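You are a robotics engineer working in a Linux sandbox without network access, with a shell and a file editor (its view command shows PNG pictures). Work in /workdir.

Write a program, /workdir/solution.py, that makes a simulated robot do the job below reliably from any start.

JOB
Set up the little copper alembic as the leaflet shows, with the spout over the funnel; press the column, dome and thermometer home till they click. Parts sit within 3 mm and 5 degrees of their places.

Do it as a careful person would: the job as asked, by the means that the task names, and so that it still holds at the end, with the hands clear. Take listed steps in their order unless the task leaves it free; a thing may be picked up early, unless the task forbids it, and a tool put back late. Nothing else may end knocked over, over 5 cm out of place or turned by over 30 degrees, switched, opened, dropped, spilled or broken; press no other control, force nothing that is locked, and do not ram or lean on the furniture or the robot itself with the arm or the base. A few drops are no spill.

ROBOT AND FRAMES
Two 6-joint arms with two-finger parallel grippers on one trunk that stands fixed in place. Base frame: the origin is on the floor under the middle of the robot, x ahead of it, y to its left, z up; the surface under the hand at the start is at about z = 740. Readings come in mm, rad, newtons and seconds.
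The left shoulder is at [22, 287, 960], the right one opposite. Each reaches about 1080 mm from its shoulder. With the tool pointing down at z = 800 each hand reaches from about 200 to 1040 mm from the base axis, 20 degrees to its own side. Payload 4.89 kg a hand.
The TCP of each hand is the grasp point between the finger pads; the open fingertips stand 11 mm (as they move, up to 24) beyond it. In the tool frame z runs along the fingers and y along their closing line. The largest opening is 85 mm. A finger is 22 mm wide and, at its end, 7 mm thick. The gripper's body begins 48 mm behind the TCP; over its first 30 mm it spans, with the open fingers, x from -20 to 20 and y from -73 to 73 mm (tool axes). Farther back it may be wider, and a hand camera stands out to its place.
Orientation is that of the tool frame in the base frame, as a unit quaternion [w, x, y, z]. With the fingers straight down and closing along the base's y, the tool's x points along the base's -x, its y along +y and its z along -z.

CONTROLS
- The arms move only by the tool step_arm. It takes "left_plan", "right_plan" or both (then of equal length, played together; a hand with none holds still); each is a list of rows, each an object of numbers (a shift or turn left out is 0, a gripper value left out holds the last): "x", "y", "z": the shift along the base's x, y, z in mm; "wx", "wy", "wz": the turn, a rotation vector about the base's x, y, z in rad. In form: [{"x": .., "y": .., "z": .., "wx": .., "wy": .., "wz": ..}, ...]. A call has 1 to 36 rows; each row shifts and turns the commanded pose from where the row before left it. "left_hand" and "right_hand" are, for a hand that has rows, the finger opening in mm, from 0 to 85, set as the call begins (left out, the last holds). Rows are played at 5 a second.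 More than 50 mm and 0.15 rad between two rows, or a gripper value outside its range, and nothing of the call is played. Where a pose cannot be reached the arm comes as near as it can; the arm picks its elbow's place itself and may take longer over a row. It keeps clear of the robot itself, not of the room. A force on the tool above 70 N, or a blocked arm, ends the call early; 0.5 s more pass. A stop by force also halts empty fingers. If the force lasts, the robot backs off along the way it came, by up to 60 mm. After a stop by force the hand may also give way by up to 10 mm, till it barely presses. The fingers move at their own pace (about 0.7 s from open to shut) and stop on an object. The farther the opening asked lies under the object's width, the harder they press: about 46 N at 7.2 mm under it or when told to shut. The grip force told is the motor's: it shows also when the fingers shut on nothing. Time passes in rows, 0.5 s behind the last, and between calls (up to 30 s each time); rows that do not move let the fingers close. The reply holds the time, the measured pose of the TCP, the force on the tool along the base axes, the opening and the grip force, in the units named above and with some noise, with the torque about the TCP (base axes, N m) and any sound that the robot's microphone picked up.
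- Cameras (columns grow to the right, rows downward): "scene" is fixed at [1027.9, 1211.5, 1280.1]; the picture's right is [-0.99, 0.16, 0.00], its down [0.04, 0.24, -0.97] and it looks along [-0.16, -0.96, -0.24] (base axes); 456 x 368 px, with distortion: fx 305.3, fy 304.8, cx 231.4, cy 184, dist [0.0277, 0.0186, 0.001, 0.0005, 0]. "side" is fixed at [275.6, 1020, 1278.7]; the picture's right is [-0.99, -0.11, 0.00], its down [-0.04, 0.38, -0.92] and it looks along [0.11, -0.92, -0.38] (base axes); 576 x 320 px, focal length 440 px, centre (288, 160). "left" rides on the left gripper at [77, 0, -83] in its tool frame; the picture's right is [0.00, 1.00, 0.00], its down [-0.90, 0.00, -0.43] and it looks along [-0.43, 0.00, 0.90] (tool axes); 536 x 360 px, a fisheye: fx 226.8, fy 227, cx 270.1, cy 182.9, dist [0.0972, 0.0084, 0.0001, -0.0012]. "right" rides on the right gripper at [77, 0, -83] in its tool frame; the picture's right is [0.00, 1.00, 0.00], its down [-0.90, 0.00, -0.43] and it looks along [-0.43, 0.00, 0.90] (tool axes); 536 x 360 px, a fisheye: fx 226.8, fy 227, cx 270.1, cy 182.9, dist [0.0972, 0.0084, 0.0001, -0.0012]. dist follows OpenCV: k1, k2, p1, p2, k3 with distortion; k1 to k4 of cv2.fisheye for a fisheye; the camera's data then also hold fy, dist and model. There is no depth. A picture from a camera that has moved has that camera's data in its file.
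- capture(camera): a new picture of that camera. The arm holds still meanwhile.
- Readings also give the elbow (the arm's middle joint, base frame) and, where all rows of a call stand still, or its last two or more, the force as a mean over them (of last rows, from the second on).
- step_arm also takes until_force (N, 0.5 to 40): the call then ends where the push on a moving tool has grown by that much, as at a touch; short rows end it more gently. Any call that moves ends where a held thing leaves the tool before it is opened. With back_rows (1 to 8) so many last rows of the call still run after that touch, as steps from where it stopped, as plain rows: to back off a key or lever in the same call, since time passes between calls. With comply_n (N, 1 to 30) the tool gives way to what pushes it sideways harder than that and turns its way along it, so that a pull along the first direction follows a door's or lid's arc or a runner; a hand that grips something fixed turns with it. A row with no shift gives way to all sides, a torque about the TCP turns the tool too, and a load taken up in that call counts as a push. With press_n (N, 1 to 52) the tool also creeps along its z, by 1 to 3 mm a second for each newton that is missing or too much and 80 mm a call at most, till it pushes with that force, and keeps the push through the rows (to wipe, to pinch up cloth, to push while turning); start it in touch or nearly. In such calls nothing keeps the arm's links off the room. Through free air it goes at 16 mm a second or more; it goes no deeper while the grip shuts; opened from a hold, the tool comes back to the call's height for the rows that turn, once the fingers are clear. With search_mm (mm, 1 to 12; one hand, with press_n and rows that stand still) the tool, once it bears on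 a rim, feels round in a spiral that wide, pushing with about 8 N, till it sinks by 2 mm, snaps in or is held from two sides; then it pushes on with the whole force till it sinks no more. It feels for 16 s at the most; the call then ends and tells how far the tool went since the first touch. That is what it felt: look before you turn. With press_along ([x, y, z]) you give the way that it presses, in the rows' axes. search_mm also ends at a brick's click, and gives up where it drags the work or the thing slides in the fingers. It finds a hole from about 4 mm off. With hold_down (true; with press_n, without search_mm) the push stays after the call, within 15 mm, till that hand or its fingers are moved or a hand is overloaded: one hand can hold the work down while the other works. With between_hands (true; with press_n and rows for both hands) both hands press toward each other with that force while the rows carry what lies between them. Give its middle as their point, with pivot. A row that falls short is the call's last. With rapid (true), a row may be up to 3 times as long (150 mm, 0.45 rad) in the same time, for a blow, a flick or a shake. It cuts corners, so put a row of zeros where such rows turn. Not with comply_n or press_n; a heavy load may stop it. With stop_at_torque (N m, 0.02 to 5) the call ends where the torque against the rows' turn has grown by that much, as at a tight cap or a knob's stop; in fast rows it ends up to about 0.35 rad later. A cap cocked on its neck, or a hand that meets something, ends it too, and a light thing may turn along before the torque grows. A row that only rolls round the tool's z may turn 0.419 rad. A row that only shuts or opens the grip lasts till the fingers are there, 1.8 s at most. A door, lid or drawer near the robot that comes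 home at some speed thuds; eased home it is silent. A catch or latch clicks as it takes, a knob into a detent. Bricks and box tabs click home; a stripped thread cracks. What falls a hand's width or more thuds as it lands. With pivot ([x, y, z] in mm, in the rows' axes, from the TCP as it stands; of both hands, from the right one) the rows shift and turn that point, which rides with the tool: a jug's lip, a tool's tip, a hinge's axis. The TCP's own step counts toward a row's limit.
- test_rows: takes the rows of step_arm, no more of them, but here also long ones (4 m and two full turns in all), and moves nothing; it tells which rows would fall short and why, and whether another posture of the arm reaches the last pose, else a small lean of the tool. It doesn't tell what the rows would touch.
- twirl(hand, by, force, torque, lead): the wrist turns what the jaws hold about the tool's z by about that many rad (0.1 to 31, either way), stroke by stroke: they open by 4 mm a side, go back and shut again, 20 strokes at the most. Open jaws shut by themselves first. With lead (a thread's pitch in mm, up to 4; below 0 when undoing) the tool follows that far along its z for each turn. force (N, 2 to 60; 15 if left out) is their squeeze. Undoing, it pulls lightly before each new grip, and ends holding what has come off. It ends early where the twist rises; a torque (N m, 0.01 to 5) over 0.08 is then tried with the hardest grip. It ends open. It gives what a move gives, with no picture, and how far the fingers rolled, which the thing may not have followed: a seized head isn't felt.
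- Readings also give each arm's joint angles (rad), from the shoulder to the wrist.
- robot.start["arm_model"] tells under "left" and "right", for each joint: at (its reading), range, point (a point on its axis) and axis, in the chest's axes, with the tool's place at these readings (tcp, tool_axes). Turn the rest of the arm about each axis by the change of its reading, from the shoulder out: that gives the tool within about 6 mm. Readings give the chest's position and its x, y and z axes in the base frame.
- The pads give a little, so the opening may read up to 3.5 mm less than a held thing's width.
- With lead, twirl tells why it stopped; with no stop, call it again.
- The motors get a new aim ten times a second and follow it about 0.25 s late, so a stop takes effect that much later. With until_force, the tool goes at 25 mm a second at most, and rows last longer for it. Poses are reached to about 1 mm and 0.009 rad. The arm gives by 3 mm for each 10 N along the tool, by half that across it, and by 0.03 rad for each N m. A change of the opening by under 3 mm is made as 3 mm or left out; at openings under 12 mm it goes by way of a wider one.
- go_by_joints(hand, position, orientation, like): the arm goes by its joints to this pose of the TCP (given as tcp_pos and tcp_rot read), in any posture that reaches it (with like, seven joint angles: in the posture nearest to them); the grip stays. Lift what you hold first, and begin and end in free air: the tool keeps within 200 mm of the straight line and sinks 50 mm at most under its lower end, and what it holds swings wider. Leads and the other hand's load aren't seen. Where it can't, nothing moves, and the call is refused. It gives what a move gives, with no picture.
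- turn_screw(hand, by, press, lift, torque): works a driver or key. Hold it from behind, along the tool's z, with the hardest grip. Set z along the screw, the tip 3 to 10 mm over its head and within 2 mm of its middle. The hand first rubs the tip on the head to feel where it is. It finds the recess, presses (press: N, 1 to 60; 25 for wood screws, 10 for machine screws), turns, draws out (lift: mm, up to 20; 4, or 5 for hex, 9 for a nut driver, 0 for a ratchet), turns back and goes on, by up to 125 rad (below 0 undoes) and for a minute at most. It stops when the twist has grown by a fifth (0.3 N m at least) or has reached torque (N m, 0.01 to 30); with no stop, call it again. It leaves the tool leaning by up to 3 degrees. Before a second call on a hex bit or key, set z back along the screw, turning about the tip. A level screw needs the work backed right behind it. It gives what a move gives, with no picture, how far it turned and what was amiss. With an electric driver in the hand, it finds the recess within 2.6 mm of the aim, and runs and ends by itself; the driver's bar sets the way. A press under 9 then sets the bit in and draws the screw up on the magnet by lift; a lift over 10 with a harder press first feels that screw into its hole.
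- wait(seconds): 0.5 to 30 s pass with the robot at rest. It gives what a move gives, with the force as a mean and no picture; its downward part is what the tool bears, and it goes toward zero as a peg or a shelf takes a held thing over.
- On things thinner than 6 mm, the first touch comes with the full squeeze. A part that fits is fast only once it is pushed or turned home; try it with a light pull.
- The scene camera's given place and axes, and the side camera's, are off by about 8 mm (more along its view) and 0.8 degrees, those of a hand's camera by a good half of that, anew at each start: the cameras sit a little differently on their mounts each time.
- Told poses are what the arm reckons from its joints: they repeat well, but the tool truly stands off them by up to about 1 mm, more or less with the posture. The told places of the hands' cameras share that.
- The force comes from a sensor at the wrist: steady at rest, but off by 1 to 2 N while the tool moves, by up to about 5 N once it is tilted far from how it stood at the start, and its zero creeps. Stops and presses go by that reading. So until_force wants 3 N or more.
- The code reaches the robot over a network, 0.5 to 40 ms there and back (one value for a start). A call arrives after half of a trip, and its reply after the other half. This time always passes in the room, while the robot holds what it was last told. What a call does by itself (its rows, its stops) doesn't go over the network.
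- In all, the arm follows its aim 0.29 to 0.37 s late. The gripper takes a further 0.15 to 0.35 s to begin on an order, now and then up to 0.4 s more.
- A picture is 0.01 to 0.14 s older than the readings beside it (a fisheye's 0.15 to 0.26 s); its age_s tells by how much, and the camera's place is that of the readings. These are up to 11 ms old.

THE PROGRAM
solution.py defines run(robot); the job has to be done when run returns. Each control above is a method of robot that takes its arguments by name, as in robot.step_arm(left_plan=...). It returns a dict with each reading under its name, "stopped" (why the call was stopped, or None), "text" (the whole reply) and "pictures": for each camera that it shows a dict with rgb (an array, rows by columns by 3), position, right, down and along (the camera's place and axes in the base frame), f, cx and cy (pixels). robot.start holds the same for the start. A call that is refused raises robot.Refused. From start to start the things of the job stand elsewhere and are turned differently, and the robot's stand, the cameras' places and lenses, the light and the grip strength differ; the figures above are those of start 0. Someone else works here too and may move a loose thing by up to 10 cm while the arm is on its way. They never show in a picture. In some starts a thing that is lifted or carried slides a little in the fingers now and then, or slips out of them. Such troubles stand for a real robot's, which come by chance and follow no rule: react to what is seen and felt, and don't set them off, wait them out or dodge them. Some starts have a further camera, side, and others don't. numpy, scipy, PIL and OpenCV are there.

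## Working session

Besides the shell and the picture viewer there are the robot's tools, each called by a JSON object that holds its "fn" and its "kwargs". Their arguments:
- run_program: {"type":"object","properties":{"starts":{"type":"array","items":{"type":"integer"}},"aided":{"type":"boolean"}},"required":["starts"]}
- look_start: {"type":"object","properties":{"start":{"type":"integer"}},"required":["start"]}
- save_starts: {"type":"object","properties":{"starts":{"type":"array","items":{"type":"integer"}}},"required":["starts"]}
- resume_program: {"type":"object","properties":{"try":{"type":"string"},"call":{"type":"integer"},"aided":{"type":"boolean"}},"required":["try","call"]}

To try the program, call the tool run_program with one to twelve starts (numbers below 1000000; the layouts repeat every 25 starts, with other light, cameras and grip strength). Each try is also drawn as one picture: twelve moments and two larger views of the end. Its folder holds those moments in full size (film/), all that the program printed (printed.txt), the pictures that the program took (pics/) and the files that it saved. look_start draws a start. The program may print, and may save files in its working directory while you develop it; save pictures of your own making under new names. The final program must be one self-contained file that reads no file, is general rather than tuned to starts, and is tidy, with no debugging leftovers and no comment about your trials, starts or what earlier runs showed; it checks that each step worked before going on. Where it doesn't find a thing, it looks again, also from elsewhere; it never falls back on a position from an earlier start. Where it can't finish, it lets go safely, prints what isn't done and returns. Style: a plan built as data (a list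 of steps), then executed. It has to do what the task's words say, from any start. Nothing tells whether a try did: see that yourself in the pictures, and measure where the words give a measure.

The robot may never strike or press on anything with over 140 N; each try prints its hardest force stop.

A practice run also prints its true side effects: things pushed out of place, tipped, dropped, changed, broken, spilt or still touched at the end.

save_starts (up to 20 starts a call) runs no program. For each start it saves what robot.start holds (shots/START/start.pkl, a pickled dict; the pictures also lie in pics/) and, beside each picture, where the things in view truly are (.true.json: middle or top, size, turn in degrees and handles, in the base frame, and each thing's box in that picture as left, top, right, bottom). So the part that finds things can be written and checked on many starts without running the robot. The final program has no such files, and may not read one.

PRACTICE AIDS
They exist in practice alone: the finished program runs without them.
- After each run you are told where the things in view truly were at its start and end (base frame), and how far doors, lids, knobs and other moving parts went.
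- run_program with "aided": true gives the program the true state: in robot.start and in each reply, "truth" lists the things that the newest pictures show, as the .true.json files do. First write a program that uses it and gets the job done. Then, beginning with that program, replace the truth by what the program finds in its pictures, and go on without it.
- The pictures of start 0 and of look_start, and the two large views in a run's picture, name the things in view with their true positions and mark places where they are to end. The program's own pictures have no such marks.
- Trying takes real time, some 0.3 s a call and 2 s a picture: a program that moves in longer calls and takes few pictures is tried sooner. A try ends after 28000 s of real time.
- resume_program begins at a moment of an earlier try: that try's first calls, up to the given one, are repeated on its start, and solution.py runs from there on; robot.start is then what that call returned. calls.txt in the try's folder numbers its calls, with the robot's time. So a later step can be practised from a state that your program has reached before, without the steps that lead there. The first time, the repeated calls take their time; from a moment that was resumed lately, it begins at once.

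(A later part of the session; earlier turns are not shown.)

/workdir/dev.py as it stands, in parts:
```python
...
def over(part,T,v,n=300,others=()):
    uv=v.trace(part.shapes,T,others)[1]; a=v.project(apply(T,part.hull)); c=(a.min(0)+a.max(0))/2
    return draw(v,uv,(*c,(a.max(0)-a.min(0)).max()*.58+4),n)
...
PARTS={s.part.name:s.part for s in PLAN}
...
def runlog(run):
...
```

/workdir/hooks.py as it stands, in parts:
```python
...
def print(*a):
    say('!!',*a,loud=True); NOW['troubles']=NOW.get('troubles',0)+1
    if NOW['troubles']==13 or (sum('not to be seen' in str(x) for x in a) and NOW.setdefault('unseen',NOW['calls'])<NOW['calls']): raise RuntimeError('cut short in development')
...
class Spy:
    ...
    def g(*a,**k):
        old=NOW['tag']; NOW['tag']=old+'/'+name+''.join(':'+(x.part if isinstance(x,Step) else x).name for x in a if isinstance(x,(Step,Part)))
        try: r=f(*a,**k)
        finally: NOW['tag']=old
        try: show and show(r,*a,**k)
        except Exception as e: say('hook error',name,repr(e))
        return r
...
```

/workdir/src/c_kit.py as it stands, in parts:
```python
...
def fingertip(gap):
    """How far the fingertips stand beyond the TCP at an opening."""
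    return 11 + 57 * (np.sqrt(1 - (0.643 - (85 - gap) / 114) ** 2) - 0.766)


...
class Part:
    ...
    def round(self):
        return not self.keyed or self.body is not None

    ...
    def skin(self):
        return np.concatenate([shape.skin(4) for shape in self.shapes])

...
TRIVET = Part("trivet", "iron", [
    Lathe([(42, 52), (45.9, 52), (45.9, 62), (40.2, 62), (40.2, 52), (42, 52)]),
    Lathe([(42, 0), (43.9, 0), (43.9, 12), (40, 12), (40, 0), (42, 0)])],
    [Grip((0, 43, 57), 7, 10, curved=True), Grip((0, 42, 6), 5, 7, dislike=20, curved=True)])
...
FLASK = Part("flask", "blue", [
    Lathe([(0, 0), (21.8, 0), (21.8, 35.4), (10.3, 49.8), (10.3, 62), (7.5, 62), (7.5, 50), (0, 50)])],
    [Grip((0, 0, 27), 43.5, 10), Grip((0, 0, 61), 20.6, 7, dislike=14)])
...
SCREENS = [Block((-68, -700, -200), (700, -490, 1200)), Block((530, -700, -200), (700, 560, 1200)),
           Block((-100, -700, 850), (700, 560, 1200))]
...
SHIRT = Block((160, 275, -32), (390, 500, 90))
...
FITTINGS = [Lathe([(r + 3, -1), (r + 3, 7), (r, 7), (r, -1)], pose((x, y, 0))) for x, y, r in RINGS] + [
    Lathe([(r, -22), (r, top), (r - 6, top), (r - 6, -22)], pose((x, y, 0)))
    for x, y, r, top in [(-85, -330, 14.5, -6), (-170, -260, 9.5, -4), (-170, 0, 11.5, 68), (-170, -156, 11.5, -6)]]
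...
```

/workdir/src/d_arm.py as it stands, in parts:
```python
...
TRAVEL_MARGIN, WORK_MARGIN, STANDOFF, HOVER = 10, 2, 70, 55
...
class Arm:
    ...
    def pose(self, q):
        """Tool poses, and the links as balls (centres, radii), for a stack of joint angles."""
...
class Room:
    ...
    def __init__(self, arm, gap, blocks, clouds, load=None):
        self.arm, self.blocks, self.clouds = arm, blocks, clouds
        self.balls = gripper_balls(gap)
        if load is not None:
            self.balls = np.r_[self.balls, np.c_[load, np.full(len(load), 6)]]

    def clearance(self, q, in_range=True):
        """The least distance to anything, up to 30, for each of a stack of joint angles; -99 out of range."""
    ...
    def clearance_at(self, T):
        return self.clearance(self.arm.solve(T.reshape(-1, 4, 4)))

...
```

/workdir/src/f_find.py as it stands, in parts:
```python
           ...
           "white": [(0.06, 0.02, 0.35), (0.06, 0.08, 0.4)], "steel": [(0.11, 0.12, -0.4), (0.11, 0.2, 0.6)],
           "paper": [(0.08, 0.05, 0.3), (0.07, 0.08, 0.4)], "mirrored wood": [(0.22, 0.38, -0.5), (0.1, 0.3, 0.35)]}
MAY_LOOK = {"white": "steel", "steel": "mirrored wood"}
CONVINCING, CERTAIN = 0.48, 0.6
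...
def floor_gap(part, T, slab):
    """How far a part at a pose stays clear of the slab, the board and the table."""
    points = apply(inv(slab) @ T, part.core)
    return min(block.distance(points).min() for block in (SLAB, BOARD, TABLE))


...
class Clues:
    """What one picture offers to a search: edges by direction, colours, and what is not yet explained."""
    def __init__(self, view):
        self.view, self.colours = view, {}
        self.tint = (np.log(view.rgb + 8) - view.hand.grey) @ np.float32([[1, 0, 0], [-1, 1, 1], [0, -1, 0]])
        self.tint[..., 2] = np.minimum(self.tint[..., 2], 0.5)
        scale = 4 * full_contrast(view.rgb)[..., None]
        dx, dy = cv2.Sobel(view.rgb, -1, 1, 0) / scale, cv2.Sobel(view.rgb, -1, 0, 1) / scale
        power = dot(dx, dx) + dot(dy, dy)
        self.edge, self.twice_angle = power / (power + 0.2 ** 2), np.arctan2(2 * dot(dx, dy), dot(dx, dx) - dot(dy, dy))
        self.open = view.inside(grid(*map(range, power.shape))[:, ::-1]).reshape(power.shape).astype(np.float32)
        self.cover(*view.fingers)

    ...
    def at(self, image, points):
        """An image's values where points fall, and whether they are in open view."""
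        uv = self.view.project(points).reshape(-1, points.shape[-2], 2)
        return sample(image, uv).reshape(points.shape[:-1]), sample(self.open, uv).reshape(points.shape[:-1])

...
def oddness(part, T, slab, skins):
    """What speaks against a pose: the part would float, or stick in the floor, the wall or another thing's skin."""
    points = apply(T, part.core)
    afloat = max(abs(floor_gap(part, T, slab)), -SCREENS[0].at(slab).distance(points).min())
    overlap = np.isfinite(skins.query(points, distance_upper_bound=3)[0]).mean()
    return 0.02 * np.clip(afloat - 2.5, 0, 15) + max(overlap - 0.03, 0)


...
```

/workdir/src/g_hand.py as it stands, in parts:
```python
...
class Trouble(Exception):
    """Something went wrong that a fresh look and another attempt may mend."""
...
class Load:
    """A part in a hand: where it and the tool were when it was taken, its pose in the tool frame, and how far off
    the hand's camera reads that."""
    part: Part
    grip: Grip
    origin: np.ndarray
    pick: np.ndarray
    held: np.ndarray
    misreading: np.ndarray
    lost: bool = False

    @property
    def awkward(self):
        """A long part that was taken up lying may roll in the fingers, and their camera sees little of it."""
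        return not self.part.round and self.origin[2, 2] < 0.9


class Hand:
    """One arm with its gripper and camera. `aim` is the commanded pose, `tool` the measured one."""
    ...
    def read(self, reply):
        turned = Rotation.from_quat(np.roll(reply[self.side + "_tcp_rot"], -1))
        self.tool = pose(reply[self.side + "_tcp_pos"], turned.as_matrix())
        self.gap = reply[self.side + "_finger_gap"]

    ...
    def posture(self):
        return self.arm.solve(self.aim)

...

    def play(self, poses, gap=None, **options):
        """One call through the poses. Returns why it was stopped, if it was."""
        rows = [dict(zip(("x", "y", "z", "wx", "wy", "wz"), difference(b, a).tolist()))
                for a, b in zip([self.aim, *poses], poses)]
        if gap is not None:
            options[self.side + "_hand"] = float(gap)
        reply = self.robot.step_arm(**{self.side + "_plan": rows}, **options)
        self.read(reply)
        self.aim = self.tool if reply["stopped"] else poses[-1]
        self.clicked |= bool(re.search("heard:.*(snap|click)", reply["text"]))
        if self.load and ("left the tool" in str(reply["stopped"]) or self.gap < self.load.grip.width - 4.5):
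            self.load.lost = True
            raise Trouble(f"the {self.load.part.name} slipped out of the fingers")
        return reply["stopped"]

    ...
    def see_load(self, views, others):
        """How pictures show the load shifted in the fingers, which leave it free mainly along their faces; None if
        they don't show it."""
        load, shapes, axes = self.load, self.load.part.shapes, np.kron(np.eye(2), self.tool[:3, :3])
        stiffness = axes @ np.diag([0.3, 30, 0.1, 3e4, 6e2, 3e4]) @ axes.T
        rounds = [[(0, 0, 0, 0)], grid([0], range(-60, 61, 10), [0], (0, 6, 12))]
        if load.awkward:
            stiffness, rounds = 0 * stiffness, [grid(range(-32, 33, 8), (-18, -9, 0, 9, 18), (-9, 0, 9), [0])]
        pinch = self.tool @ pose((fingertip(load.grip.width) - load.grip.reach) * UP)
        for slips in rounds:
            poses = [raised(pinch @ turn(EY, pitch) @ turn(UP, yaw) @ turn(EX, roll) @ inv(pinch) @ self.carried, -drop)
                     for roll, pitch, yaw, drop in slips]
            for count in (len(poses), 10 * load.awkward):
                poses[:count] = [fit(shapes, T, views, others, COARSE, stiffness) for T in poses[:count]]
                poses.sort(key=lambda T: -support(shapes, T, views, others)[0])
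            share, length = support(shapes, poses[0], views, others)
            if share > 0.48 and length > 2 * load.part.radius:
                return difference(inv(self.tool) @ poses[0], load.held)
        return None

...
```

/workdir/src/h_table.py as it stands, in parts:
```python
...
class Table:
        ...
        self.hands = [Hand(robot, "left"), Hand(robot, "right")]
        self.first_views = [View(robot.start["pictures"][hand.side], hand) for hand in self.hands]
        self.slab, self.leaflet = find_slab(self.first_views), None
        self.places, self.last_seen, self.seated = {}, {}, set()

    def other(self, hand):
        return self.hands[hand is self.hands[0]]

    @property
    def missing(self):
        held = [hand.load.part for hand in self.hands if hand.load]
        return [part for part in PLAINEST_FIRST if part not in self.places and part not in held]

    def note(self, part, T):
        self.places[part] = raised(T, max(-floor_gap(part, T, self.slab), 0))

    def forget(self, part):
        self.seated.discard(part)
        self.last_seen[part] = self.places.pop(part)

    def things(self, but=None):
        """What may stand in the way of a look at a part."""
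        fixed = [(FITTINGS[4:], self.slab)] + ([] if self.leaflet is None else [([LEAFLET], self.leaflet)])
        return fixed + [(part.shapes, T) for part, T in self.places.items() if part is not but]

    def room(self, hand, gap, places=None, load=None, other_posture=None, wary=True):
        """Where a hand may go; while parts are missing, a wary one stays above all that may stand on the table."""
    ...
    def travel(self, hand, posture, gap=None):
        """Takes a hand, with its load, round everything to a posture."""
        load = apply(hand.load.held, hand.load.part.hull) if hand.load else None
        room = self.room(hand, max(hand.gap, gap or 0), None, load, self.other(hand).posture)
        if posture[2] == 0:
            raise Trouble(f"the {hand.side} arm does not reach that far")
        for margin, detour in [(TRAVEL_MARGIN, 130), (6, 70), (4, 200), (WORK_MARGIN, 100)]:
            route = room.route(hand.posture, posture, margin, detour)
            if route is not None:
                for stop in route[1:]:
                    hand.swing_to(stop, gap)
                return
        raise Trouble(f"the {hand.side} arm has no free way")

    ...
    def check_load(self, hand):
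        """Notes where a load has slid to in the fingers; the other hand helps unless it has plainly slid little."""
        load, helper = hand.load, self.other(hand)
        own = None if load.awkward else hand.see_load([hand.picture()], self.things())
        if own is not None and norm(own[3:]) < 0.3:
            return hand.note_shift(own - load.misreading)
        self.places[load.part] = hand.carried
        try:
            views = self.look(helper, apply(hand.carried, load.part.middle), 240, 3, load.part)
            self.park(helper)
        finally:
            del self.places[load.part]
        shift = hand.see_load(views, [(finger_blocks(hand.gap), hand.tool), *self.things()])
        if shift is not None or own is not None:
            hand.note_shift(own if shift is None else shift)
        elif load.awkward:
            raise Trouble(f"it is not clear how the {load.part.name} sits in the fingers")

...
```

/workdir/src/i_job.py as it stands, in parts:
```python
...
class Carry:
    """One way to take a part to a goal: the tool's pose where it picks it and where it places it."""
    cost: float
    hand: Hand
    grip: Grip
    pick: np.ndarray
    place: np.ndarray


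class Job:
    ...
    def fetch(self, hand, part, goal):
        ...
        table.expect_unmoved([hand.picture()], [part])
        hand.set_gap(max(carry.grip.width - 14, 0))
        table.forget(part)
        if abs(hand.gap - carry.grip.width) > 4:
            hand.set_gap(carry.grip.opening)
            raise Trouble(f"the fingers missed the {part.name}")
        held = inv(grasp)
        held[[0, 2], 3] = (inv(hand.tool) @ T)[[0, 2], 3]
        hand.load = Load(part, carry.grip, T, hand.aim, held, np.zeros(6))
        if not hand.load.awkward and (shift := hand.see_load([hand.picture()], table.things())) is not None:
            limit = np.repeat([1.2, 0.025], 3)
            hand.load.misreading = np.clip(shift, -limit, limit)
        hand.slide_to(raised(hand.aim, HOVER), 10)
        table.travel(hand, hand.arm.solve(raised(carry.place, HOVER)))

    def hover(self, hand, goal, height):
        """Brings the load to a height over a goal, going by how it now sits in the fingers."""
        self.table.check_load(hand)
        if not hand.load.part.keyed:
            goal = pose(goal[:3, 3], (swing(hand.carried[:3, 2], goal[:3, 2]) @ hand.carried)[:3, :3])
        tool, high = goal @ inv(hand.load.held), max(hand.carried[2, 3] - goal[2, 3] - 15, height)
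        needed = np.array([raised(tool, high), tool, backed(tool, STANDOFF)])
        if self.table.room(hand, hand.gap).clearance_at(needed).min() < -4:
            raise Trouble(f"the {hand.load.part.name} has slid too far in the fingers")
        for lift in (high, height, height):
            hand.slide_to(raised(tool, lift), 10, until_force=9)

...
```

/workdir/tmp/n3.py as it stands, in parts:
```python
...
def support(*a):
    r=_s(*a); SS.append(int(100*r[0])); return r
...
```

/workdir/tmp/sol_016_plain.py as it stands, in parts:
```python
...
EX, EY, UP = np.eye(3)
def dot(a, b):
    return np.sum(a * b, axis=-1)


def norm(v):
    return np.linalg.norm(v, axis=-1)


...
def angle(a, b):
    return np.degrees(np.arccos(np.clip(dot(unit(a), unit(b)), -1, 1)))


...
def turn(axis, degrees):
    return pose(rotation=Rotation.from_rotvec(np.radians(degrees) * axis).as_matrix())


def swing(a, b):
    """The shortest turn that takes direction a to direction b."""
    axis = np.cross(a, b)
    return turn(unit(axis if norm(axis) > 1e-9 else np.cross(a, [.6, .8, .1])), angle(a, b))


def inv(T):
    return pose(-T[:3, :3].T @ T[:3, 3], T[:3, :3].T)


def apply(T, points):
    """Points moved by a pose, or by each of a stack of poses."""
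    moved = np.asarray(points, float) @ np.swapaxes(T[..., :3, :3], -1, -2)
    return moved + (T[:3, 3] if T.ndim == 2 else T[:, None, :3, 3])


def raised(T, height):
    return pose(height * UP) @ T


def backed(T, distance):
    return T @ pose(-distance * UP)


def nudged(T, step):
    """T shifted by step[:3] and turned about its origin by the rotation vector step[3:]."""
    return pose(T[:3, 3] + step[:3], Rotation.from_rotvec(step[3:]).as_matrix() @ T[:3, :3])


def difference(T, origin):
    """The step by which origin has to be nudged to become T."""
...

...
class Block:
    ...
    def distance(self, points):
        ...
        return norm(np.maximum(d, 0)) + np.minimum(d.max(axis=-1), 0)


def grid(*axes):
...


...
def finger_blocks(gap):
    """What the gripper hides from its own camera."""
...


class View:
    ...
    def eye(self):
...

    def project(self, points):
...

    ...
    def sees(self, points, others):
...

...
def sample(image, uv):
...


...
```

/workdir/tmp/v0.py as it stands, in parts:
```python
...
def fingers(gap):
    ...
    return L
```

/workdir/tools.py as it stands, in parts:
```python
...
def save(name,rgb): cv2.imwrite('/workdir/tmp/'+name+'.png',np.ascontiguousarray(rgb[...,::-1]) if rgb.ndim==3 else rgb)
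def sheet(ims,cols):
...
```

{"fn": "run_program", "kwargs": {"starts": [266,267,269,270,272,256], "aided": true}}

```text
start 266: the program ran to its end; ended at 1461 s after 507 calls; force stops 0; side effects: none; picture: runs/018_start266/film.png
truly, at the start (base frame, mm): spirit burner middle [629.0, 78.0, 761.0], turned -109.0 degrees; iron trivet middle [353.0, 410.0, 780.0], turned -141.0 degrees; still pot middle [535.0, 374.0, 795.0], turned -126.0 degrees; herb sieve middle [267.0, 87.0, 769.0], turned -43.0 degrees; cooler stand middle [530.0, -225.0, 803.0], turned -90.0 degrees; coil cooler middle [505.0, -380.0, 792.0], turned -113.0 degrees; little flask middle [451.0, -198.0, 781.0], turned 8.0 degrees; little funnel middle [335.0, -407.0, 758.0], turned -20.0 degrees; swan neck middle [305.0, -78.0, 819.0], turned -90.0 degrees; still column middle [435.0, 215.0, 776.0], turned -90.0 degrees; onion dome middle [280.0, 222.0, 793.0], turned 80.0 degrees; still thermometer middle [252.0, -266.0, 764.0], turned -67.0 degrees; little blue t-shirt middle [736.0, 383.0, 775.0], its own corners (two of the hem, then the upper outer ends) [[661.0, 384.0, 742.0], [727.0, 390.0, 741.0], [789.0, 291.0, 741.0], [678.0, 465.0, 741.0]], the middle of its top edge [826.0, 360.0, 742.0], 21% lying open; alembic leaflet middle [758.0, -213.0, 873.0], turned -76.0 degrees; stone slab middle [475.0, 0.0, 764.0], turned -90.0 degrees; alembic work board middle [420.0, 0.0, 790.0], turned -90.0 degrees
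truly, at the end (base frame, mm): spirit burner middle [490.0, 70.0, 793.0], turned -93.0 degrees; iron trivet middle [490.0, 69.0, 803.0], turned 108.0 degrees; still pot middle [491.0, 70.0, 872.0], turned -137.0 degrees; herb sieve middle [491.0, 70.0, 914.0], turned 16.0 degrees; cooler stand middle [505.0, -85.0, 825.0], turned -90.0 degrees; coil cooler middle [485.0, -85.0, 914.0], turned -90.0 degrees; little flask middle [436.0, -85.0, 803.0], turned 23.0 degrees; little funnel middle [436.0, -84.0, 838.0], turned 117.0 degrees; swan neck middle [498.0, -7.0, 1010.0], turned -85.0 degrees; still column middle [491.0, 70.0, 931.0], turned -23.0 degrees; onion dome middle [491.0, 70.0, 988.0], turned 68.0 degrees; still thermometer middle [491.0, 70.0, 1079.0], turned 163.0 degrees
[93 322s cpu120] !! While setting the trivet: the left arm was stopped: stopped in row 4 (left hand): the force on the tool changed by as much as was asked; the commanded pose now lies on the row's line, as far along as the tool got
[99 343s cpu127] !! While getting clear: the left arm was stopped: stopped in row 3 (left hand): the force on the tool changed by as much as was asked; the commanded pose now lies on the row's line, as far along as the tool got
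[507 1462s cpu244] !! The alembic is set up.
[507 1462s cpu244] end

start 267: the program ran to its end; ended at 1478 s after 509 calls; force stops 0; side effects: none; picture: runs/018_start267/film.png
truly, at the start (base frame, mm): spirit burner middle [666.0, 139.0, 761.0], turned 163.0 degrees; iron trivet middle [382.0, 473.0, 778.0], turned -12.0 degrees; still pot middle [560.0, 370.0, 795.0], turned -90.0 degrees; herb sieve middle [353.0, 127.0, 769.0], turned -52.0 degrees; cooler stand middle [576.0, -185.0, 803.0], turned -57.0 degrees; coil cooler middle [554.0, -312.0, 792.0], turned 171.0 degrees; little flask middle [372.0, -243.0, 781.0], turned 114.0 degrees; little funnel middle [369.0, -320.0, 768.0], turned 170.0 degrees; swan neck middle [355.0, -28.0, 819.0], turned -90.0 degrees; still column middle [485.0, 265.0, 776.0], turned -90.0 degrees; onion dome middle [328.0, 261.0, 793.0], turned -14.0 degrees; still thermometer middle [290.0, -180.0, 754.0], turned 35.0 degrees; stone slab middle [525.0, 50.0, 764.0], turned -90.0 degrees; alembic leaflet middle [825.0, -190.0, 873.0], turned -99.0 degrees; alembic work board middle [470.0, 50.0, 790.0], turned -90.0 degrees; little blue t-shirt middle [786.0, 433.0, 775.0], its own corners (two of the hem, then the upper outer ends) [[711.0, 434.0, 742.0], [777.0, 440.0, 741.0], [839.0, 341.0, 741.0], [728.0, 515.0, 741.0]], the middle of its top edge [876.0, 410.0, 742.0], 21% lying open
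truly, at the end (base frame, mm): spirit burner middle [540.0, 120.0, 793.0], turned 164.0 degrees; iron trivet middle [541.0, 121.0, 803.0], turned -11.0 degrees; still pot middle [540.0, 120.0, 872.0], turned -91.0 degrees; herb sieve middle [539.0, 120.0, 914.0], turned 5.0 degrees; cooler stand middle [555.0, -35.0, 825.0], turned -59.0 degrees; coil cooler middle [534.0, -35.0, 914.0], turned -91.0 degrees; little flask middle [485.0, -35.0, 803.0], turned 134.0 degrees; little funnel middle [485.0, -34.0, 838.0], turned -172.0 degrees; swan neck middle [548.0, 43.0, 1010.0], turned -85.0 degrees; still column middle [540.0, 120.0, 931.0], turned -120.0 degrees; onion dome middle [540.0, 120.0, 988.0], turned -29.0 degrees; still thermometer middle [541.0, 120.0, 1079.0], turned 36.0 degrees
[294 860s cpu144] !! While setting the stand: the stand slipped out of the fingers
[509 1478s cpu201] !! The alembic is set up.
[509 1478s cpu201] end

start 269: the program ran to its end; ended at 1365 s after 474 calls; force stops 0; side effects: none; picture: runs/018_start269/film.png
truly, at the start (base frame, mm): spirit burner middle [629.0, 72.0, 761.0], turned -146.0 degrees; iron trivet middle [346.0, 408.0, 780.0], turned 77.0 degrees; still pot middle [480.0, 394.0, 795.0], turned -11.0 degrees; herb sieve middle [338.0, 69.0, 769.0], turned 162.0 degrees; cooler stand middle [530.0, -225.0, 803.0], turned -90.0 degrees; coil cooler middle [473.0, -421.0, 789.0], turned 128.0 degrees; little flask middle [325.0, -337.0, 781.0], turned -124.0 degrees; little funnel middle [240.0, -219.0, 758.0], turned -12.0 degrees; swan neck middle [305.0, -78.0, 819.0], turned -90.0 degrees; still column middle [435.0, 215.0, 776.0], turned -90.0 degrees; onion dome middle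 [293.0, 239.0, 793.0], turned -143.0 degrees; still thermometer middle [334.0, -196.0, 764.0], turned 0.0 degrees; alembic leaflet middle [755.0, -235.0, 873.0], turned -84.0 degrees; stone slab middle [475.0, 0.0, 764.0], turned -90.0 degrees; alembic work board middle [420.0, 0.0, 790.0], turned -90.0 degrees; little blue t-shirt middle [736.0, 383.0, 775.0], its own corners (two of the hem, then the upper outer ends) [[661.0, 384.0, 742.0], [727.0, 390.0, 741.0], [789.0, 291.0, 741.0], [678.0, 465.0, 741.0]], the middle of its top edge [826.0, 360.0, 742.0], 21% lying open
truly, at the end (base frame, mm): spirit burner middle [490.0, 70.0, 793.0], turned -175.0 degrees; iron trivet middle [490.0, 70.0, 803.0], turned -148.0 degrees; still pot middle [490.0, 70.0, 872.0], turned -26.0 degrees; herb sieve middle [492.0, 70.0, 914.0], turned 131.0 degrees; cooler stand middle [505.0, -85.0, 825.0], turned -90.0 degrees; coil cooler middle [485.0, -85.0, 914.0], turned -90.0 degrees; little flask middle [435.0, -84.0, 803.0], turned 162.0 degrees; little funnel middle [435.0, -85.0, 838.0], turned 78.0 degrees; swan neck middle [497.0, -7.0, 1010.0], turned -84.0 degrees; still column middle [490.0, 70.0, 931.0], turned -121.0 degrees; onion dome middle [490.0, 70.0, 988.0], turned -157.0 degrees; still thermometer middle [490.0, 70.0, 1079.0], turned 31.0 degrees
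[176 541s cpu119] !! While setting the column: the column has been moved
[474 1365s cpu194] !! The alembic is set up.
[474 1365s cpu194] end

start 270: the program ran to its end; ended at 1862 s after 580 calls; force stops 0; side effects: none; picture: runs/018_start270/film.png
truly, at the start (base frame, mm): spirit burner middle [731.0, 75.0, 761.0], turned -32.0 degrees; iron trivet middle [404.0, 475.0, 777.0], turned 140.0 degrees; still pot middle [585.0, 416.0, 795.0], turned -1.0 degrees; herb sieve middle [435.0, 124.0, 769.0], turned 2.0 degrees; cooler stand middle [568.0, -161.0, 803.0], turned 66.0 degrees; coil cooler middle [645.0, -287.0, 792.0], turned -70.0 degrees; little flask middle [493.0, -380.0, 771.0], turned 156.0 degrees; little funnel middle [441.0, -301.0, 768.0], turned -13.0 degrees; swan neck middle [405.0, -28.0, 819.0], turned -90.0 degrees; still column middle [449.0, 347.0, 776.0], turned 176.0 degrees; onion dome middle [365.0, 222.0, 793.0], turned -5.0 degrees; still thermometer middle [445.0, -192.0, 764.0], turned -157.0 degrees; alembic leaflet middle [854.0, -206.0, 873.0], turned -99.0 degrees; little blue t-shirt middle [836.0, 433.0, 775.0], its own corners (two of the hem, then the upper outer ends) [[761.0, 434.0, 742.0], [827.0, 440.0, 741.0], [889.0, 341.0, 741.0], [778.0, 515.0, 741.0]], the middle of its top edge [926.0, 410.0, 742.0], 21% lying open; stone slab middle [575.0, 50.0, 764.0], turned -90.0 degrees; alembic work board middle [520.0, 50.0, 790.0], turned -90.0 degrees
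truly, at the end (base frame, mm): spirit burner middle [590.0, 119.0, 793.0], turned -16.0 degrees; iron trivet middle [591.0, 120.0, 803.0], turned 154.0 degrees; still pot middle [590.0, 119.0, 872.0], turned -16.0 degrees; herb sieve middle [591.0, 120.0, 914.0], turned -45.0 degrees; cooler stand middle [605.0, -35.0, 825.0], turned 65.0 degrees; coil cooler middle [585.0, -35.0, 914.0], turned -89.0 degrees; little flask middle [535.0, -35.0, 803.0], turned -100.0 degrees; little funnel middle [536.0, -35.0, 838.0], turned 2.0 degrees; swan neck middle [598.0, 43.0, 1010.0], turned -84.0 degrees; still column middle [590.0, 119.0, 931.0], turned 161.0 degrees; onion dome middle [590.0, 119.0, 988.0], turned -5.0 degrees; still thermometer middle [590.0, 120.0, 1079.0], turned -113.0 degrees
[247 760s cpu154] !! While setting the flask: the flask is not where it was
[276 853s cpu252] !! While setting the flask: no hand can take the flask
[511 1659s cpu397] !! While setting the thermometer: the thermometer has been moved
[580 1862s cpu407] !! The alembic is set up.
[580 1862s cpu407] end

start 272: the program ran to its end; ended at 1311 s after 455 calls; force stops 0; side effects: none; picture: runs/018_start272/film.png
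truly, at the start (base frame, mm): spirit burner middle [622.0, 261.0, 771.0], turned -116.0 degrees; iron trivet middle [473.0, 443.0, 781.0], turned -19.0 degrees; still pot middle [607.0, 445.0, 795.0], turned 174.0 degrees; herb sieve middle [355.0, 160.0, 769.0], turned -90.0 degrees; cooler stand middle [570.0, -376.0, 798.0], turned -77.0 degrees; coil cooler middle [579.0, -261.0, 792.0], turned -93.0 degrees; little flask middle [311.0, -149.0, 781.0], turned -87.0 degrees; little funnel middle [336.0, -279.0, 768.0], turned 62.0 degrees; swan neck middle [355.0, -28.0, 819.0], turned -90.0 degrees; still column middle [507.0, 323.0, 776.0], turned -110.0 degrees; onion dome middle [365.0, 257.0, 793.0], turned -90.0 degrees; still thermometer middle [429.0, -340.0, 764.0], turned -133.0 degrees; alembic leaflet middle [826.0, -217.0, 873.0], turned -79.0 degrees; stone slab middle [525.0, 50.0, 764.0], turned -90.0 degrees; alembic work board middle [470.0, 50.0, 790.0], turned -90.0 degrees; little blue t-shirt middle [786.0, 433.0, 775.0], its own corners (two of the hem, then the upper outer ends) [[711.0, 434.0, 742.0], [777.0, 440.0, 741.0], [839.0, 341.0, 741.0], [728.0, 515.0, 741.0]], the middle of its top edge [876.0, 410.0, 742.0], 21% lying open
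truly, at the end (base frame, mm): spirit burner middle [540.0, 120.0, 793.0], turned -116.0 degrees; iron trivet middle [541.0, 121.0, 803.0], turned -34.0 degrees; still pot middle [540.0, 120.0, 872.0], turned 158.0 degrees; cooler stand middle [555.0, -34.0, 825.0], turned 88.0 degrees; coil cooler middle [535.0, -35.0, 914.0], turned -89.0 degrees; little flask middle [486.0, -35.0, 803.0], turned 168.0 degrees; little funnel middle [486.0, -35.0, 838.0], turned 78.0 degrees; swan neck middle [548.0, 43.0, 1010.0], turned -84.0 degrees; still column middle [540.0, 120.0, 931.0], turned -111.0 degrees; onion dome middle [540.0, 120.0, 988.0], turned -105.0 degrees; still thermometer middle [540.0, 121.0, 1079.0], turned -89.0 degrees
[455 1311s cpu186] !! The alembic is set up.
[455 1311s cpu186] end

start 256: the program ran to its end; ended at 1284 s after 465 calls; force stops 0; side effects: none; picture: runs/018_start256/film.png
truly, at the start (base frame, mm): spirit burner middle [633.0, 41.0, 761.0], turned -127.0 degrees; iron trivet middle [346.0, 269.0, 781.0], turned 51.0 degrees; still pot middle [526.0, 312.0, 793.0], turned -135.0 degrees; herb sieve middle [333.0, 10.0, 769.0], turned 38.0 degrees; cooler stand middle [530.0, -325.0, 803.0], turned -90.0 degrees; coil cooler middle [466.0, -467.0, 792.0], turned -161.0 degrees; little flask middle [374.0, -356.0, 781.0], turned 45.0 degrees; little funnel middle [338.0, -498.0, 768.0], turned -33.0 degrees; swan neck middle [305.0, -178.0, 819.0], turned -90.0 degrees; still column middle [405.0, 135.0, 776.0], turned -35.0 degrees; onion dome middle [275.0, 127.0, 793.0], turned -31.0 degrees; still thermometer middle [238.0, -294.0, 754.0], turned -26.0 degrees; little blue t-shirt middle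 [736.0, 283.0, 775.0], its own corners (two of the hem, then the upper outer ends) [[661.0, 285.0, 742.0], [727.0, 290.0, 741.0], [789.0, 192.0, 741.0], [678.0, 365.0, 741.0]], the middle of its top edge [826.0, 260.0, 742.0], 21% lying open; stone slab middle [475.0, -100.0, 764.0], turned -90.0 degrees; alembic leaflet middle [748.0, -322.0, 873.0], turned -87.0 degrees; alembic work board middle [420.0, -100.0, 790.0], turned -90.0 degrees
truly, at the end (base frame, mm): spirit burner middle [490.0, -29.0, 793.0], turned -112.0 degrees; iron trivet middle [490.0, -29.0, 803.0], turned 71.0 degrees; still pot middle [490.0, -29.0, 872.0], turned 167.0 degrees; herb sieve middle [490.0, -30.0, 914.0], turned 54.0 degrees; cooler stand middle [505.0, -184.0, 825.0], turned -60.0 degrees; coil cooler middle [485.0, -184.0, 914.0], turned -91.0 degrees; little flask middle [436.0, -185.0, 803.0], turned 71.0 degrees; little funnel middle [436.0, -184.0, 838.0], turned 27.0 degrees; swan neck middle [497.0, -107.0, 1010.0], turned -84.0 degrees; still column middle [490.0, -29.0, 931.0], turned -20.0 degrees; onion dome middle [490.0, -29.0, 988.0], turned -62.0 degrees; still thermometer middle [490.0, -30.0, 1079.0], turned -147.0 degrees; alembic work board middle [420.0, -100.0, 790.0], turned -90.0 degrees; stone slab middle [475.0, -100.0, 764.0], turned -90.0 degrees
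[247 706s cpu136] !! While setting the flask: the flask slipped out of the fingers
[465 1284s cpu180] !! The alembic is set up.
[465 1284s cpu181] end
```

```bash
cd /workdir; f() { cut -c1-${1:-170} | sed 's/cpu[0-9]*//'; }; grep "measure sieve" runs/018_start272/log.txt | tail -1 | f; awk '/carry trivet/{f=1} /carry pot/{f=0} f' runs/018_start266/log.txt | grep -v "gone?" | f 330 | sed 's/the commanded pose.*tool got//' | head -24;  awk '/carry flask/{f=1} /carry stand/{f=0} f' runs/018_start270/log.txt | grep -v "gone?\|forget" | f | head -24; grep "search flask" runs/018_start270/log.txt | f
```

```text
[160 490s ]  measure sieve [ 15.2  70.  122.5] tilt 0.1 hd -0.0 [63, 68, 61] like 66 ([540.0, 120.0, 914.0], 0)
[69 231s ]  carry trivet left grip 0 4.1 lean 4.0 15.0
[74 247s ]  measure trivet [-121.8  403.   -22.5] tilt 12.5 hd 59.9 [64, 72] like 68 ([353.0, 410.0, 780.0], 13)
[74 247s ]  carry trivet left grip 0 4.1 lean 4.0 15.0
[76 252s ]  measure trivet [-121.8  402.9  -22.5] tilt 12.5 hd 60.1 [63, 72, 72] like 69 ([353.0, 410.0, 780.0], 13)
[80 261s ]   forget trivet
[81 261s ]   load 1 [ 0.1  0.2  0.1  0.5 -0.6  0.1] gap 7.6
[83 264s ]    TRUTH moved still pot [535.0, 374.0, 795.0] [554.0, 367.0, 795.0] 0
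[84 271s ]    TRUTH moved still column [435.0, 215.0, 776.0] [432.0, 213.0, 776.0] 0
[84 277s ]  fetched trivet for [15. 70.  0.] tilt 0.0 hd 0.0
[85 277s ]   load 1 None gap 10.4
[92 303s ]   load 3 None gap 10.4
[93 322s ] !! While setting the trivet: the left arm was stopped: stopped in row 4 (left hand): the force on the tool changed by as much as was asked; 
[94 322s ]    TRUTH moved iron trivet [434.0, 115.0, 827.0] [433.0, 115.0, 857.0] 94
[95 324s ]    TRUTH moved iron trivet [433.0, 115.0, 857.0] [483.0, 298.0, 834.0] 87
[95 324s ]    TRUTH moved still column [432.0, 213.0, 776.0] [366.0, 234.0, 789.0] 59
[96 329s ]    TRUTH moved iron trivet [483.0, 298.0, 834.0] [422.0, 413.0, 807.0] 87
[96 329s ]    TRUTH moved still pot [554.0, 367.0, 795.0] [565.0, 379.0, 795.0] 0
[96 329s ]    TRUTH moved still column [366.0, 234.0, 789.0] [367.0, 237.0, 789.0] 61
[97 334s ]   load 1 None gap 10.1
[97 334s ]   load 0 None gap 10.1
[98 334s ]    TRUTH moved iron trivet [422.0, 413.0, 807.0] [422.0, 413.0, 794.0] 87
[99 343s ] !! While getting clear: the left arm was stopped: stopped in row 3 (left hand): the force on the tool changed by as much as was asked; 
[100 344s ]   touch True [-122.1  403.4   19.2] tilt 12.9 hd 59.8 [0.0, 0.9, 0.6]
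[101 344s ]    TRUTH moved iron trivet [421.0, 412.0, 794.0] [424.0, 419.0, 790.0] 77
[240 733s ]  carry flask right grip 0 5.6 lean 15.0 15.0
[247 760s ] !! While setting the flask: the flask is not where it was
[262 797s ]  search flask [ -82.5 -430.5  -31.5] tilt 0.7 hd -0.1 43 [43, 43, 43, 43] ([493.0, -380.0, 771.0], 0)
[276 853s ]  search flask [304.3 286.   -3.9] tilt 105.0 hd -96.6 54 [55, 54, 54, 51] ([493.0, -380.0, 771.0], 0)
[276 853s ] !! While setting the flask: no hand can take the flask
[292 938s ]  search flask [246.2 307.3 -26.2] tilt 17.4 hd 65.6 19 [23, 23, 23, 23] ([493.0, -380.0, 771.0], 0)
[304 994s ]  search flask [199.  384.1  27. ] tilt 168.1 hd -120.0 23 [28, 27, 26, 26] ([493.0, -380.0, 771.0], 0)
[350 1160s ]  search cooler [  88.9 -330.1  -22.3] tilt 0.4 hd -160.0 65 [60, 59, 1, 1] ([645.0, -287.0, 792.0], 0)
[350 1160s ]  search stand [  -7.  -211.6  -21.8] tilt 0.2 hd 0.3 66 [61, 61, 0, 0] ([568.0, -161.0, 803.0], 0)
[350 1160s ]  search flask [ -82.2 -430.   -30.5] tilt 0.8 hd -0.0 52 [52, 52, 52, 52] ([493.0, -380.0, 771.0], 0)
[350 1160s ]  search swan neck [-169.1   -0.2   52.4] tilt 0.9 hd -90.2 58 [54, 54, 53, 53] ([405.0, -28.0, 819.0], 0)
[350 1160s ]  search funnel [-134.1 -350.9  -21.9] tilt 0.4 hd -0.1 68 [63, 63, 12, 11] ([441.0, -301.0, 768.0], 0)
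[350 1160s ]  search thermometer [-130.4 -242.2  -21.6] tilt 0.2 hd -0.1 70 [65, 65, 0, 0] ([445.0, -192.0, 764.0], 0)
[350 1160s ]  carry flask right grip 0 5.6 lean 15.0 15.0
[355 1204s ]  measure flask [ -81.7 -430.5  -31.7] tilt 0.8 hd -0.3 [70, 69] like 41 ([493.0, -380.0, 771.0], 0)
[355 1204s ]  carry flask right grip 0 5.6 lean 16.0 15.0
[358 1217s ]  measure flask [ -82.1 -430.8  -31.7] tilt 0.9 hd -0.4 [72, 64, 72] like 44 ([493.0, -380.0, 771.0], 0)
[363 1226s ]   load 1 [-0.7 -0.2  0.4 -0.2 -2.   0.1] gap 43.2
[366 1241s ]  fetched flask for [-40. -85.   0.] tilt 0.0 hd -0.0
[367 1241s ]   load 1 [-0.5 -0.1  0.6 -0.4 -0.6  0.1] gap 43.2
[371 1252s ]   touch True [-39.3 -84.8   0.5] tilt 0.2 hd 104.9 [-0.4, -1.0, 1.1]
[372 1254s ]   press 7 [-39.3 -84.7   0.4] tilt 0.3 hd 105.1 [-1.1, -1.7, 5.6] 43.2
[381 1282s ]  measure flask [-40.3 -85.6   0. ] tilt 0.1 hd -0.1 [66, 46, 68] like 61 ([535.0, -35.0, 803.0], 0)
[40 144s ]  search flask [ -82.2 -429.9  -31.5] tilt 0.7 hd -0.1 51 [51, 51, 51, 51] ([493.0, -380.0, 771.0], 0)
[262 797s ]  search flask [ -82.5 -430.5  -31.5] tilt 0.7 hd -0.1 43 [43, 43, 43, 43] ([493.0, -380.0, 771.0], 0)
[276 853s ]  search flask [304.3 286.   -3.9] tilt 105.0 hd -96.6 54 [55, 54, 54, 51] ([493.0, -380.0, 771.0], 0)
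[292 938s ]  search flask [246.2 307.3 -26.2] tilt 17.4 hd 65.6 19 [23, 23, 23, 23] ([493.0, -380.0, 771.0], 0)
[304 994s ]  search flask [199.  384.1  27. ] tilt 168.1 hd -120.0 23 [28, 27, 26, 26] ([493.0, -380.0, 771.0], 0)
[350 1160s ]  search flask [ -82.2 -430.   -30.5] tilt 0.8 hd -0.0 52 [52, 52, 52, 52] ([493.0, -380.0, 771.0], 0)
```

```bash
cd /workdir && cat > tmp/k5.py <<'E'
exec(open('/workdir/dev.py').read())
V,L=runlog('018_start270'); W=[v for v in V if 240<v.e['call']<=247]; T=W[0].e['places']['flask']; ims=[]
for v in W:
    c=Clues(v); p=apply(T,FLASK.core); s=v.sees(p,[]); uv=v.project(p[s])[None]; print(np.percentile(sample(c.tint,uv)[0],[15,50,85],axis=0).T.round(2).tolist(),np.median(sample(v.rgb,uv)[0],0),np.exp(v.hand.grey).round()); ims.append(over(FLASK,T,v,240))
V,L=runlog('018_start266')
for v in V:
    if 79<v.e['call']<=92:
        print(v.e['call'],v.e['side'],v.tool[:3,3],[(t['centre'],t['tilt']) for t in v.e['truth'] if t['name']=='iron trivet'])
        if v.e['call'] in(81,85,88): ims.append(cv2.resize(v.rgb[:,88:448].astype(np.uint8),(240,240),interpolation=cv2.INTER_AREA))
for c in L['calls']:
    if 78<c['n']<=85: print(c['n'],c['tcp_pos'],c['finger_gap'],c['wrist_force'],c['wrist_torque'],c['rows'])
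save('a',sheet(ims,5))
E
rm -f tmp/a.png; python tmp/k5.py
```

```text
[[-0.02, 0.22, 0.36], [-0.92, -0.46, 0.24], [-1.72, -1.27, -0.55]] [23.14 16.57 28.53] [87. 87. 77.]
[[0.28, 0.41, 0.57], [-0.75, -0.2, 0.27], [-1.66, -1.35, -0.73]] [29.04 14.63 23.01] [87. 87. 77.]
81 left [395.3 425.8 816.6] [([354.0, 410.0, 780.0], 13)]
85 left [454.9  94.8 897.1] [([433.0, 115.0, 834.0], 95)]
87 right [ 514.8  -64.5 1037.8] [([433.0, 115.0, 834.0], 95)]
89 right [ 618.6   23.1 1036.8] [([433.0, 115.0, 834.0], 95)]
91 right [ 549.8   20.5 1069.5] [([433.0, 115.0, 834.0], 95)]
80 [395.3, 425.8, 816.6] 7.6 [-0.2, 0.0, 0.5] [-0.04, 0.03, 0.04] 6
82 [395.7, 426.2, 871.8] 7.6 [-0.1, 0.7, -1.9] [-0.03, -0.08, -0.01] 12
83 [459.5, 278.7, 916.7] 10.1 [-0.4, 0.7, -2.1] [-0.09, -0.03, -0.01] 23
84 [454.9, 94.8, 897.1] 10.4 [-0.8, 0.9, -1.8] [-0.14, -0.13, 0.03] 23
```

View /workdir/tmp/a.png

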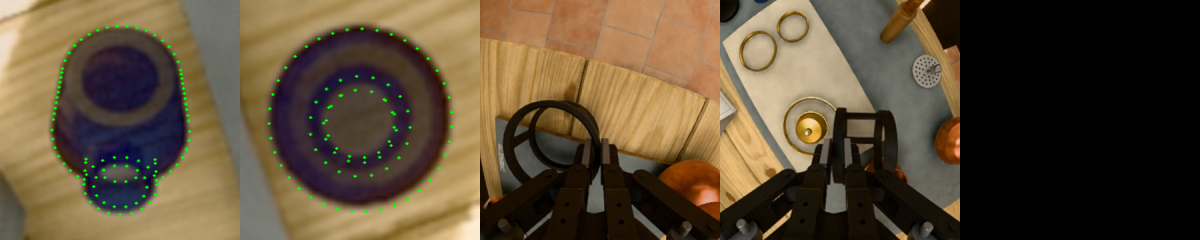

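```bash
cd /workdir && python - <<'E'
def sub(p,*pairs):
    s=open(p).read()
    for old,new in pairs:
        assert s.count(old)==1,(p,old,s.count(old)); s=s.replace(old,new)
    open(p,'w').write(s)
sub('src/f_find.py',
("""(0.1, 0.3, 0.35)]}
MAY_LOOK = {"white": "steel", "steel": "mirrored wood"}""","""(0.1, 0.3, 0.35)],
           "wood through blue": [(0.28, -0.45, -1.3), (0.25, 0.4, 0.5)]}
MAY_LOOK = {"white": "steel", "steel": "mirrored wood", "blue": "wood through blue"}"""),
("""    \"\"\"What speaks against a pose: the part would float, or stick in the floor, the wall or another thing's skin.\"\"\"""",
 """    \"\"\"What speaks against a pose: the part would float, or stick in the floor, the wall, the shirt or some skin.\"\"\""""),
("""    afloat = max(abs(floor_gap(part, T, slab)), -SCREENS[0].at(slab).distance(points).min())
""","""    afloat = max(abs(floor_gap(part, T, slab)), *(-b.at(slab).distance(points).min() for b in (SCREENS[0], SHIRT)))
"""),
("""        power = dot(dx, dx) + dot(dy, dy)
        self.edge, self.twice_angle = power / (power + 0.2 ** 2), np.arctan2(2 * dot(dx, dy), dot(dx, dx) - dot(dy, dy))
""","""        power, self.twice_angle = dot(dx, dx) + dot(dy, dy), np.arctan2(2 * dot(dx, dy), dot(dx, dx) - dot(dy, dy))
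        self.edge = power / (power + 0.2 ** 2)
"""))
sub('src/g_hand.py',
('''    """A part in a hand: where it and the tool were when it was taken, its pose in the tool frame, and how far off
    the hand's camera reads that."""
''','''    """A part in a hand: where it and the tool were when it was taken and the fingers' opening then, its pose in the
    tool frame, and how far off the hand's camera reads that."""
'''),
("    pick: np.ndarray\n    held","    pick: np.ndarray\n    gap: float\n    held"),
("""    def play(self, poses""","""    @property
    def pinch(self):
        return self.tool @ pose((fingertip(self.load.grip.width) - self.load.grip.reach) * UP)

    def sagged(self, share):
        \"\"\"The load's pose if it swings by a share of the way to where it hangs straight down from the fingers.\"\"\"
        pinch = self.pinch[:3, 3]
        way = difference(swing(apply(self.carried, self.load.part.centroid) - pinch, -UP), np.eye(4))
        return nudged(pose(pinch), share * way) @ pose(-pinch) @ self.carried

    def play(self, poses"""),
("""        rounds = [[(0, 0, 0, 0)], grid([0], range(-60, 61, 10), [0], (0, 6, 12))]
        if load.awkward:
            stiffness, rounds = 0 * stiffness, [grid(range(-32, 33, 8), (-18, -9, 0, 9, 18), (-9, 0, 9), [0])]
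        pinch = self.tool @ pose((fingertip(load.grip.width) - load.grip.reach) * UP)
        for slips in rounds:
            poses = [raised(pinch @ turn(EY, pitch) @ turn(UP, yaw) @ turn(EX, roll) @ inv(pinch) @ self.carried, -drop)
                     for roll, pitch, yaw, drop in slips]
""","""        rounds = [[(0, 0, 0, 0)], grid([0], range(-60, 61, 10), [0], (0, 6, 12))]
        if load.awkward:
            stiffness, rounds = 0 * stiffness, [grid(range(-32, 33, 8), (-18, -9, 0, 9, 18), (-9, 0, 9), [0])]
        elif abs(self.gap - load.gap) > 1.5:
            stiffness, rounds = 0 * stiffness, [grid(range(-90, 91, 15), range(-45, 46, 15), [0], [0])]
        pinch = self.pinch
        for slips in rounds:
            poses = [raised(pinch @ turn(EY, pitch) @ turn(UP, yaw) @ turn(EX, roll) @ inv(pinch) @ self.carried, -drop)
                     for roll, pitch, yaw, drop in slips]
"""),
("for count in (len(poses), 10 * load.awkward):","for count in (len(poses), len(poses) // 12):"))
sub('src/h_table.py',
("""        \"\"\"Takes a hand, with its load, round everything to a posture.\"\"\"
        load = apply(hand.load.held, hand.load.part.hull) if hand.load else None
        room = self.room(hand, max(hand.gap, gap or 0), None, load, self.other(hand).posture)
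        if posture[2] == 0:
            raise Trouble(f"the {hand.side} arm does not reach that far")
        for margin, detour in [(TRAVEL_MARGIN, 130), (6, 70), (4, 200), (WORK_MARGIN, 100)]:
            route""","""        \"\"\"Takes a hand round everything to a posture; if possible with room for its load to sag.\"\"\"
        if posture[2] == 0:
            raise Trouble(f"the {hand.side} arm does not reach that far")
        ways = [((0,), TRAVEL_MARGIN, 130), ((0,), 6, 70), ((0,), 4, 200), ((0,), WORK_MARGIN, 100)]
        for sags, margin, detour in [((0, 0.7, 1.4), 6, 130)] * bool(hand.load) + ways:
            load = hand.load and apply(inv(hand.tool) @ np.array([*map(hand.sagged, sags)]), hand.load.part.hull)
            room = self.room(hand, max(hand.gap, gap or 0), None, load, self.other(hand).posture)
            if max(sags) and room.clearance(np.array([hand.posture, posture])).min() < WORK_MARGIN:
                continue
            route"""),
("""        elif load.awkward:
            raise""","""        elif load.awkward or abs(hand.gap - load.gap) > 1.5:
            raise"""))
sub('src/d_arm.py',
("""            self.balls = np.r_[self.balls, np.c_[load, np.full(len(load), 6)]]
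""","""            self.balls = np.r_[self.balls, np.insert(load.reshape(-1, 3), 3, 6, axis=1)]
"""))
sub('src/i_job.py',
("Load(part, carry.grip, T, hand.aim, held, np.zeros(6))","Load(part, carry.grip, T, hand.aim, hand.gap, held, np.zeros(6))"),
("""        needed = np.array([raised(tool, high), tool, backed(tool, STANDOFF)])
        if self.table.room(hand, hand.gap).clearance_at(needed).min() < -4:
""","""        needed = np.array([raised(tool, high), tool, backed(tool, STANDOFF)])
        too_far = norm(difference(tool, hand.tool)[3:]) > 1
        if too_far or self.table.room(hand, hand.gap).clearance_at(needed).min() < -4:
"""))
E
awk 'length>120' src/*.py
cat > tmp/n6.py <<'E'
exec(open('/workdir/dev.py').read())
V,L=runlog('018_start266'); own=[v for v in V if v.e['call']==85][0]; W=[v for v in V if 85<v.e['call']<=92]
h=Hand.__new__(Hand); h.tool,h.gap=own.tool,own.e['gap']; h.load=Load(TRIVET,TRIVET.grips[0],np.eye(4),None,7.6,own.e['held'][1],np.zeros(6))
others=[(FITTINGS[4:],L['slab'])]+[(PARTS[k].shapes,T) for k,T in own.e['places'].items()]
for views,o in (([own],others),(W,[(finger_blocks(h.gap),h.tool)]+others)):
    t0=time.time(); s=h.see_load(views,o); print(None if s is None else (s*[1,1,1,57,57,57],apply(h.tool@nudged(h.load.held,s),TRIVET.middle),support(TRIVET.shapes,h.tool@nudged(h.load.held,s),views,o)),round(time.time()-t0))
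print([(apply(h.sagged(k),TRIVET.middle),angle(h.sagged(k)[:3,2],UP).round()) for k in (0,.7,1,1.4)])
# how much does the gap change between closing and hovering in ordinary carries?
from collections import defaultdict
D=defaultdict(list)
for f in sorted(glob.glob('/workdir/runs/01[78]*/log.pkl')):
    L=pickle.load(open(f,'rb')); g={}
    for v in L['views']:
        if v['held']:
            n=v['held'][0]
            if 'fetch' in v['tag']: g[n]=v['gap']
            elif n in g: D[n].append(round(v['gap']-g[n],1))
print({k:(min(v),max(v)) for k,v in D.items()})
E
python tmp/n6.py
```

```text
None 12
(array([ -9.03, 103.29, -11.58, -90.38,  -0.44, -23.62]), array([432.94, 116.1 , 833.16]), (np.float64(0.6653862210865079), np.float64(1364.1249999999998))) 27
[(array([490.  ,  69.94, 857.15]), np.float64(0.0)), (array([465.69,  84.17, 835.27]), np.float64(42.0)), (array([452.39,  91.96, 833.06]), np.float64(60.0)), (array([434.97, 102.16, 837.59]), np.float64(83.0))]
{'burner': (0.0, 0.0), 'trivet': (-0.3, 2.8), 'pot': (-0.4, 0.0), 'sieve': (0.0, 0.0), 'column': (0.0, 0.0), 'dome': (0.0, 0.0), 'flask': (-0.6, 0.0), 'stand': (-0.3, 0.0), 'funnel': (0.0, 0.0), 'cooler': (-0.6, 0.0), 'swan neck': (-0.5, 0.0), 'thermometer': (0.0, 0.0)}
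```

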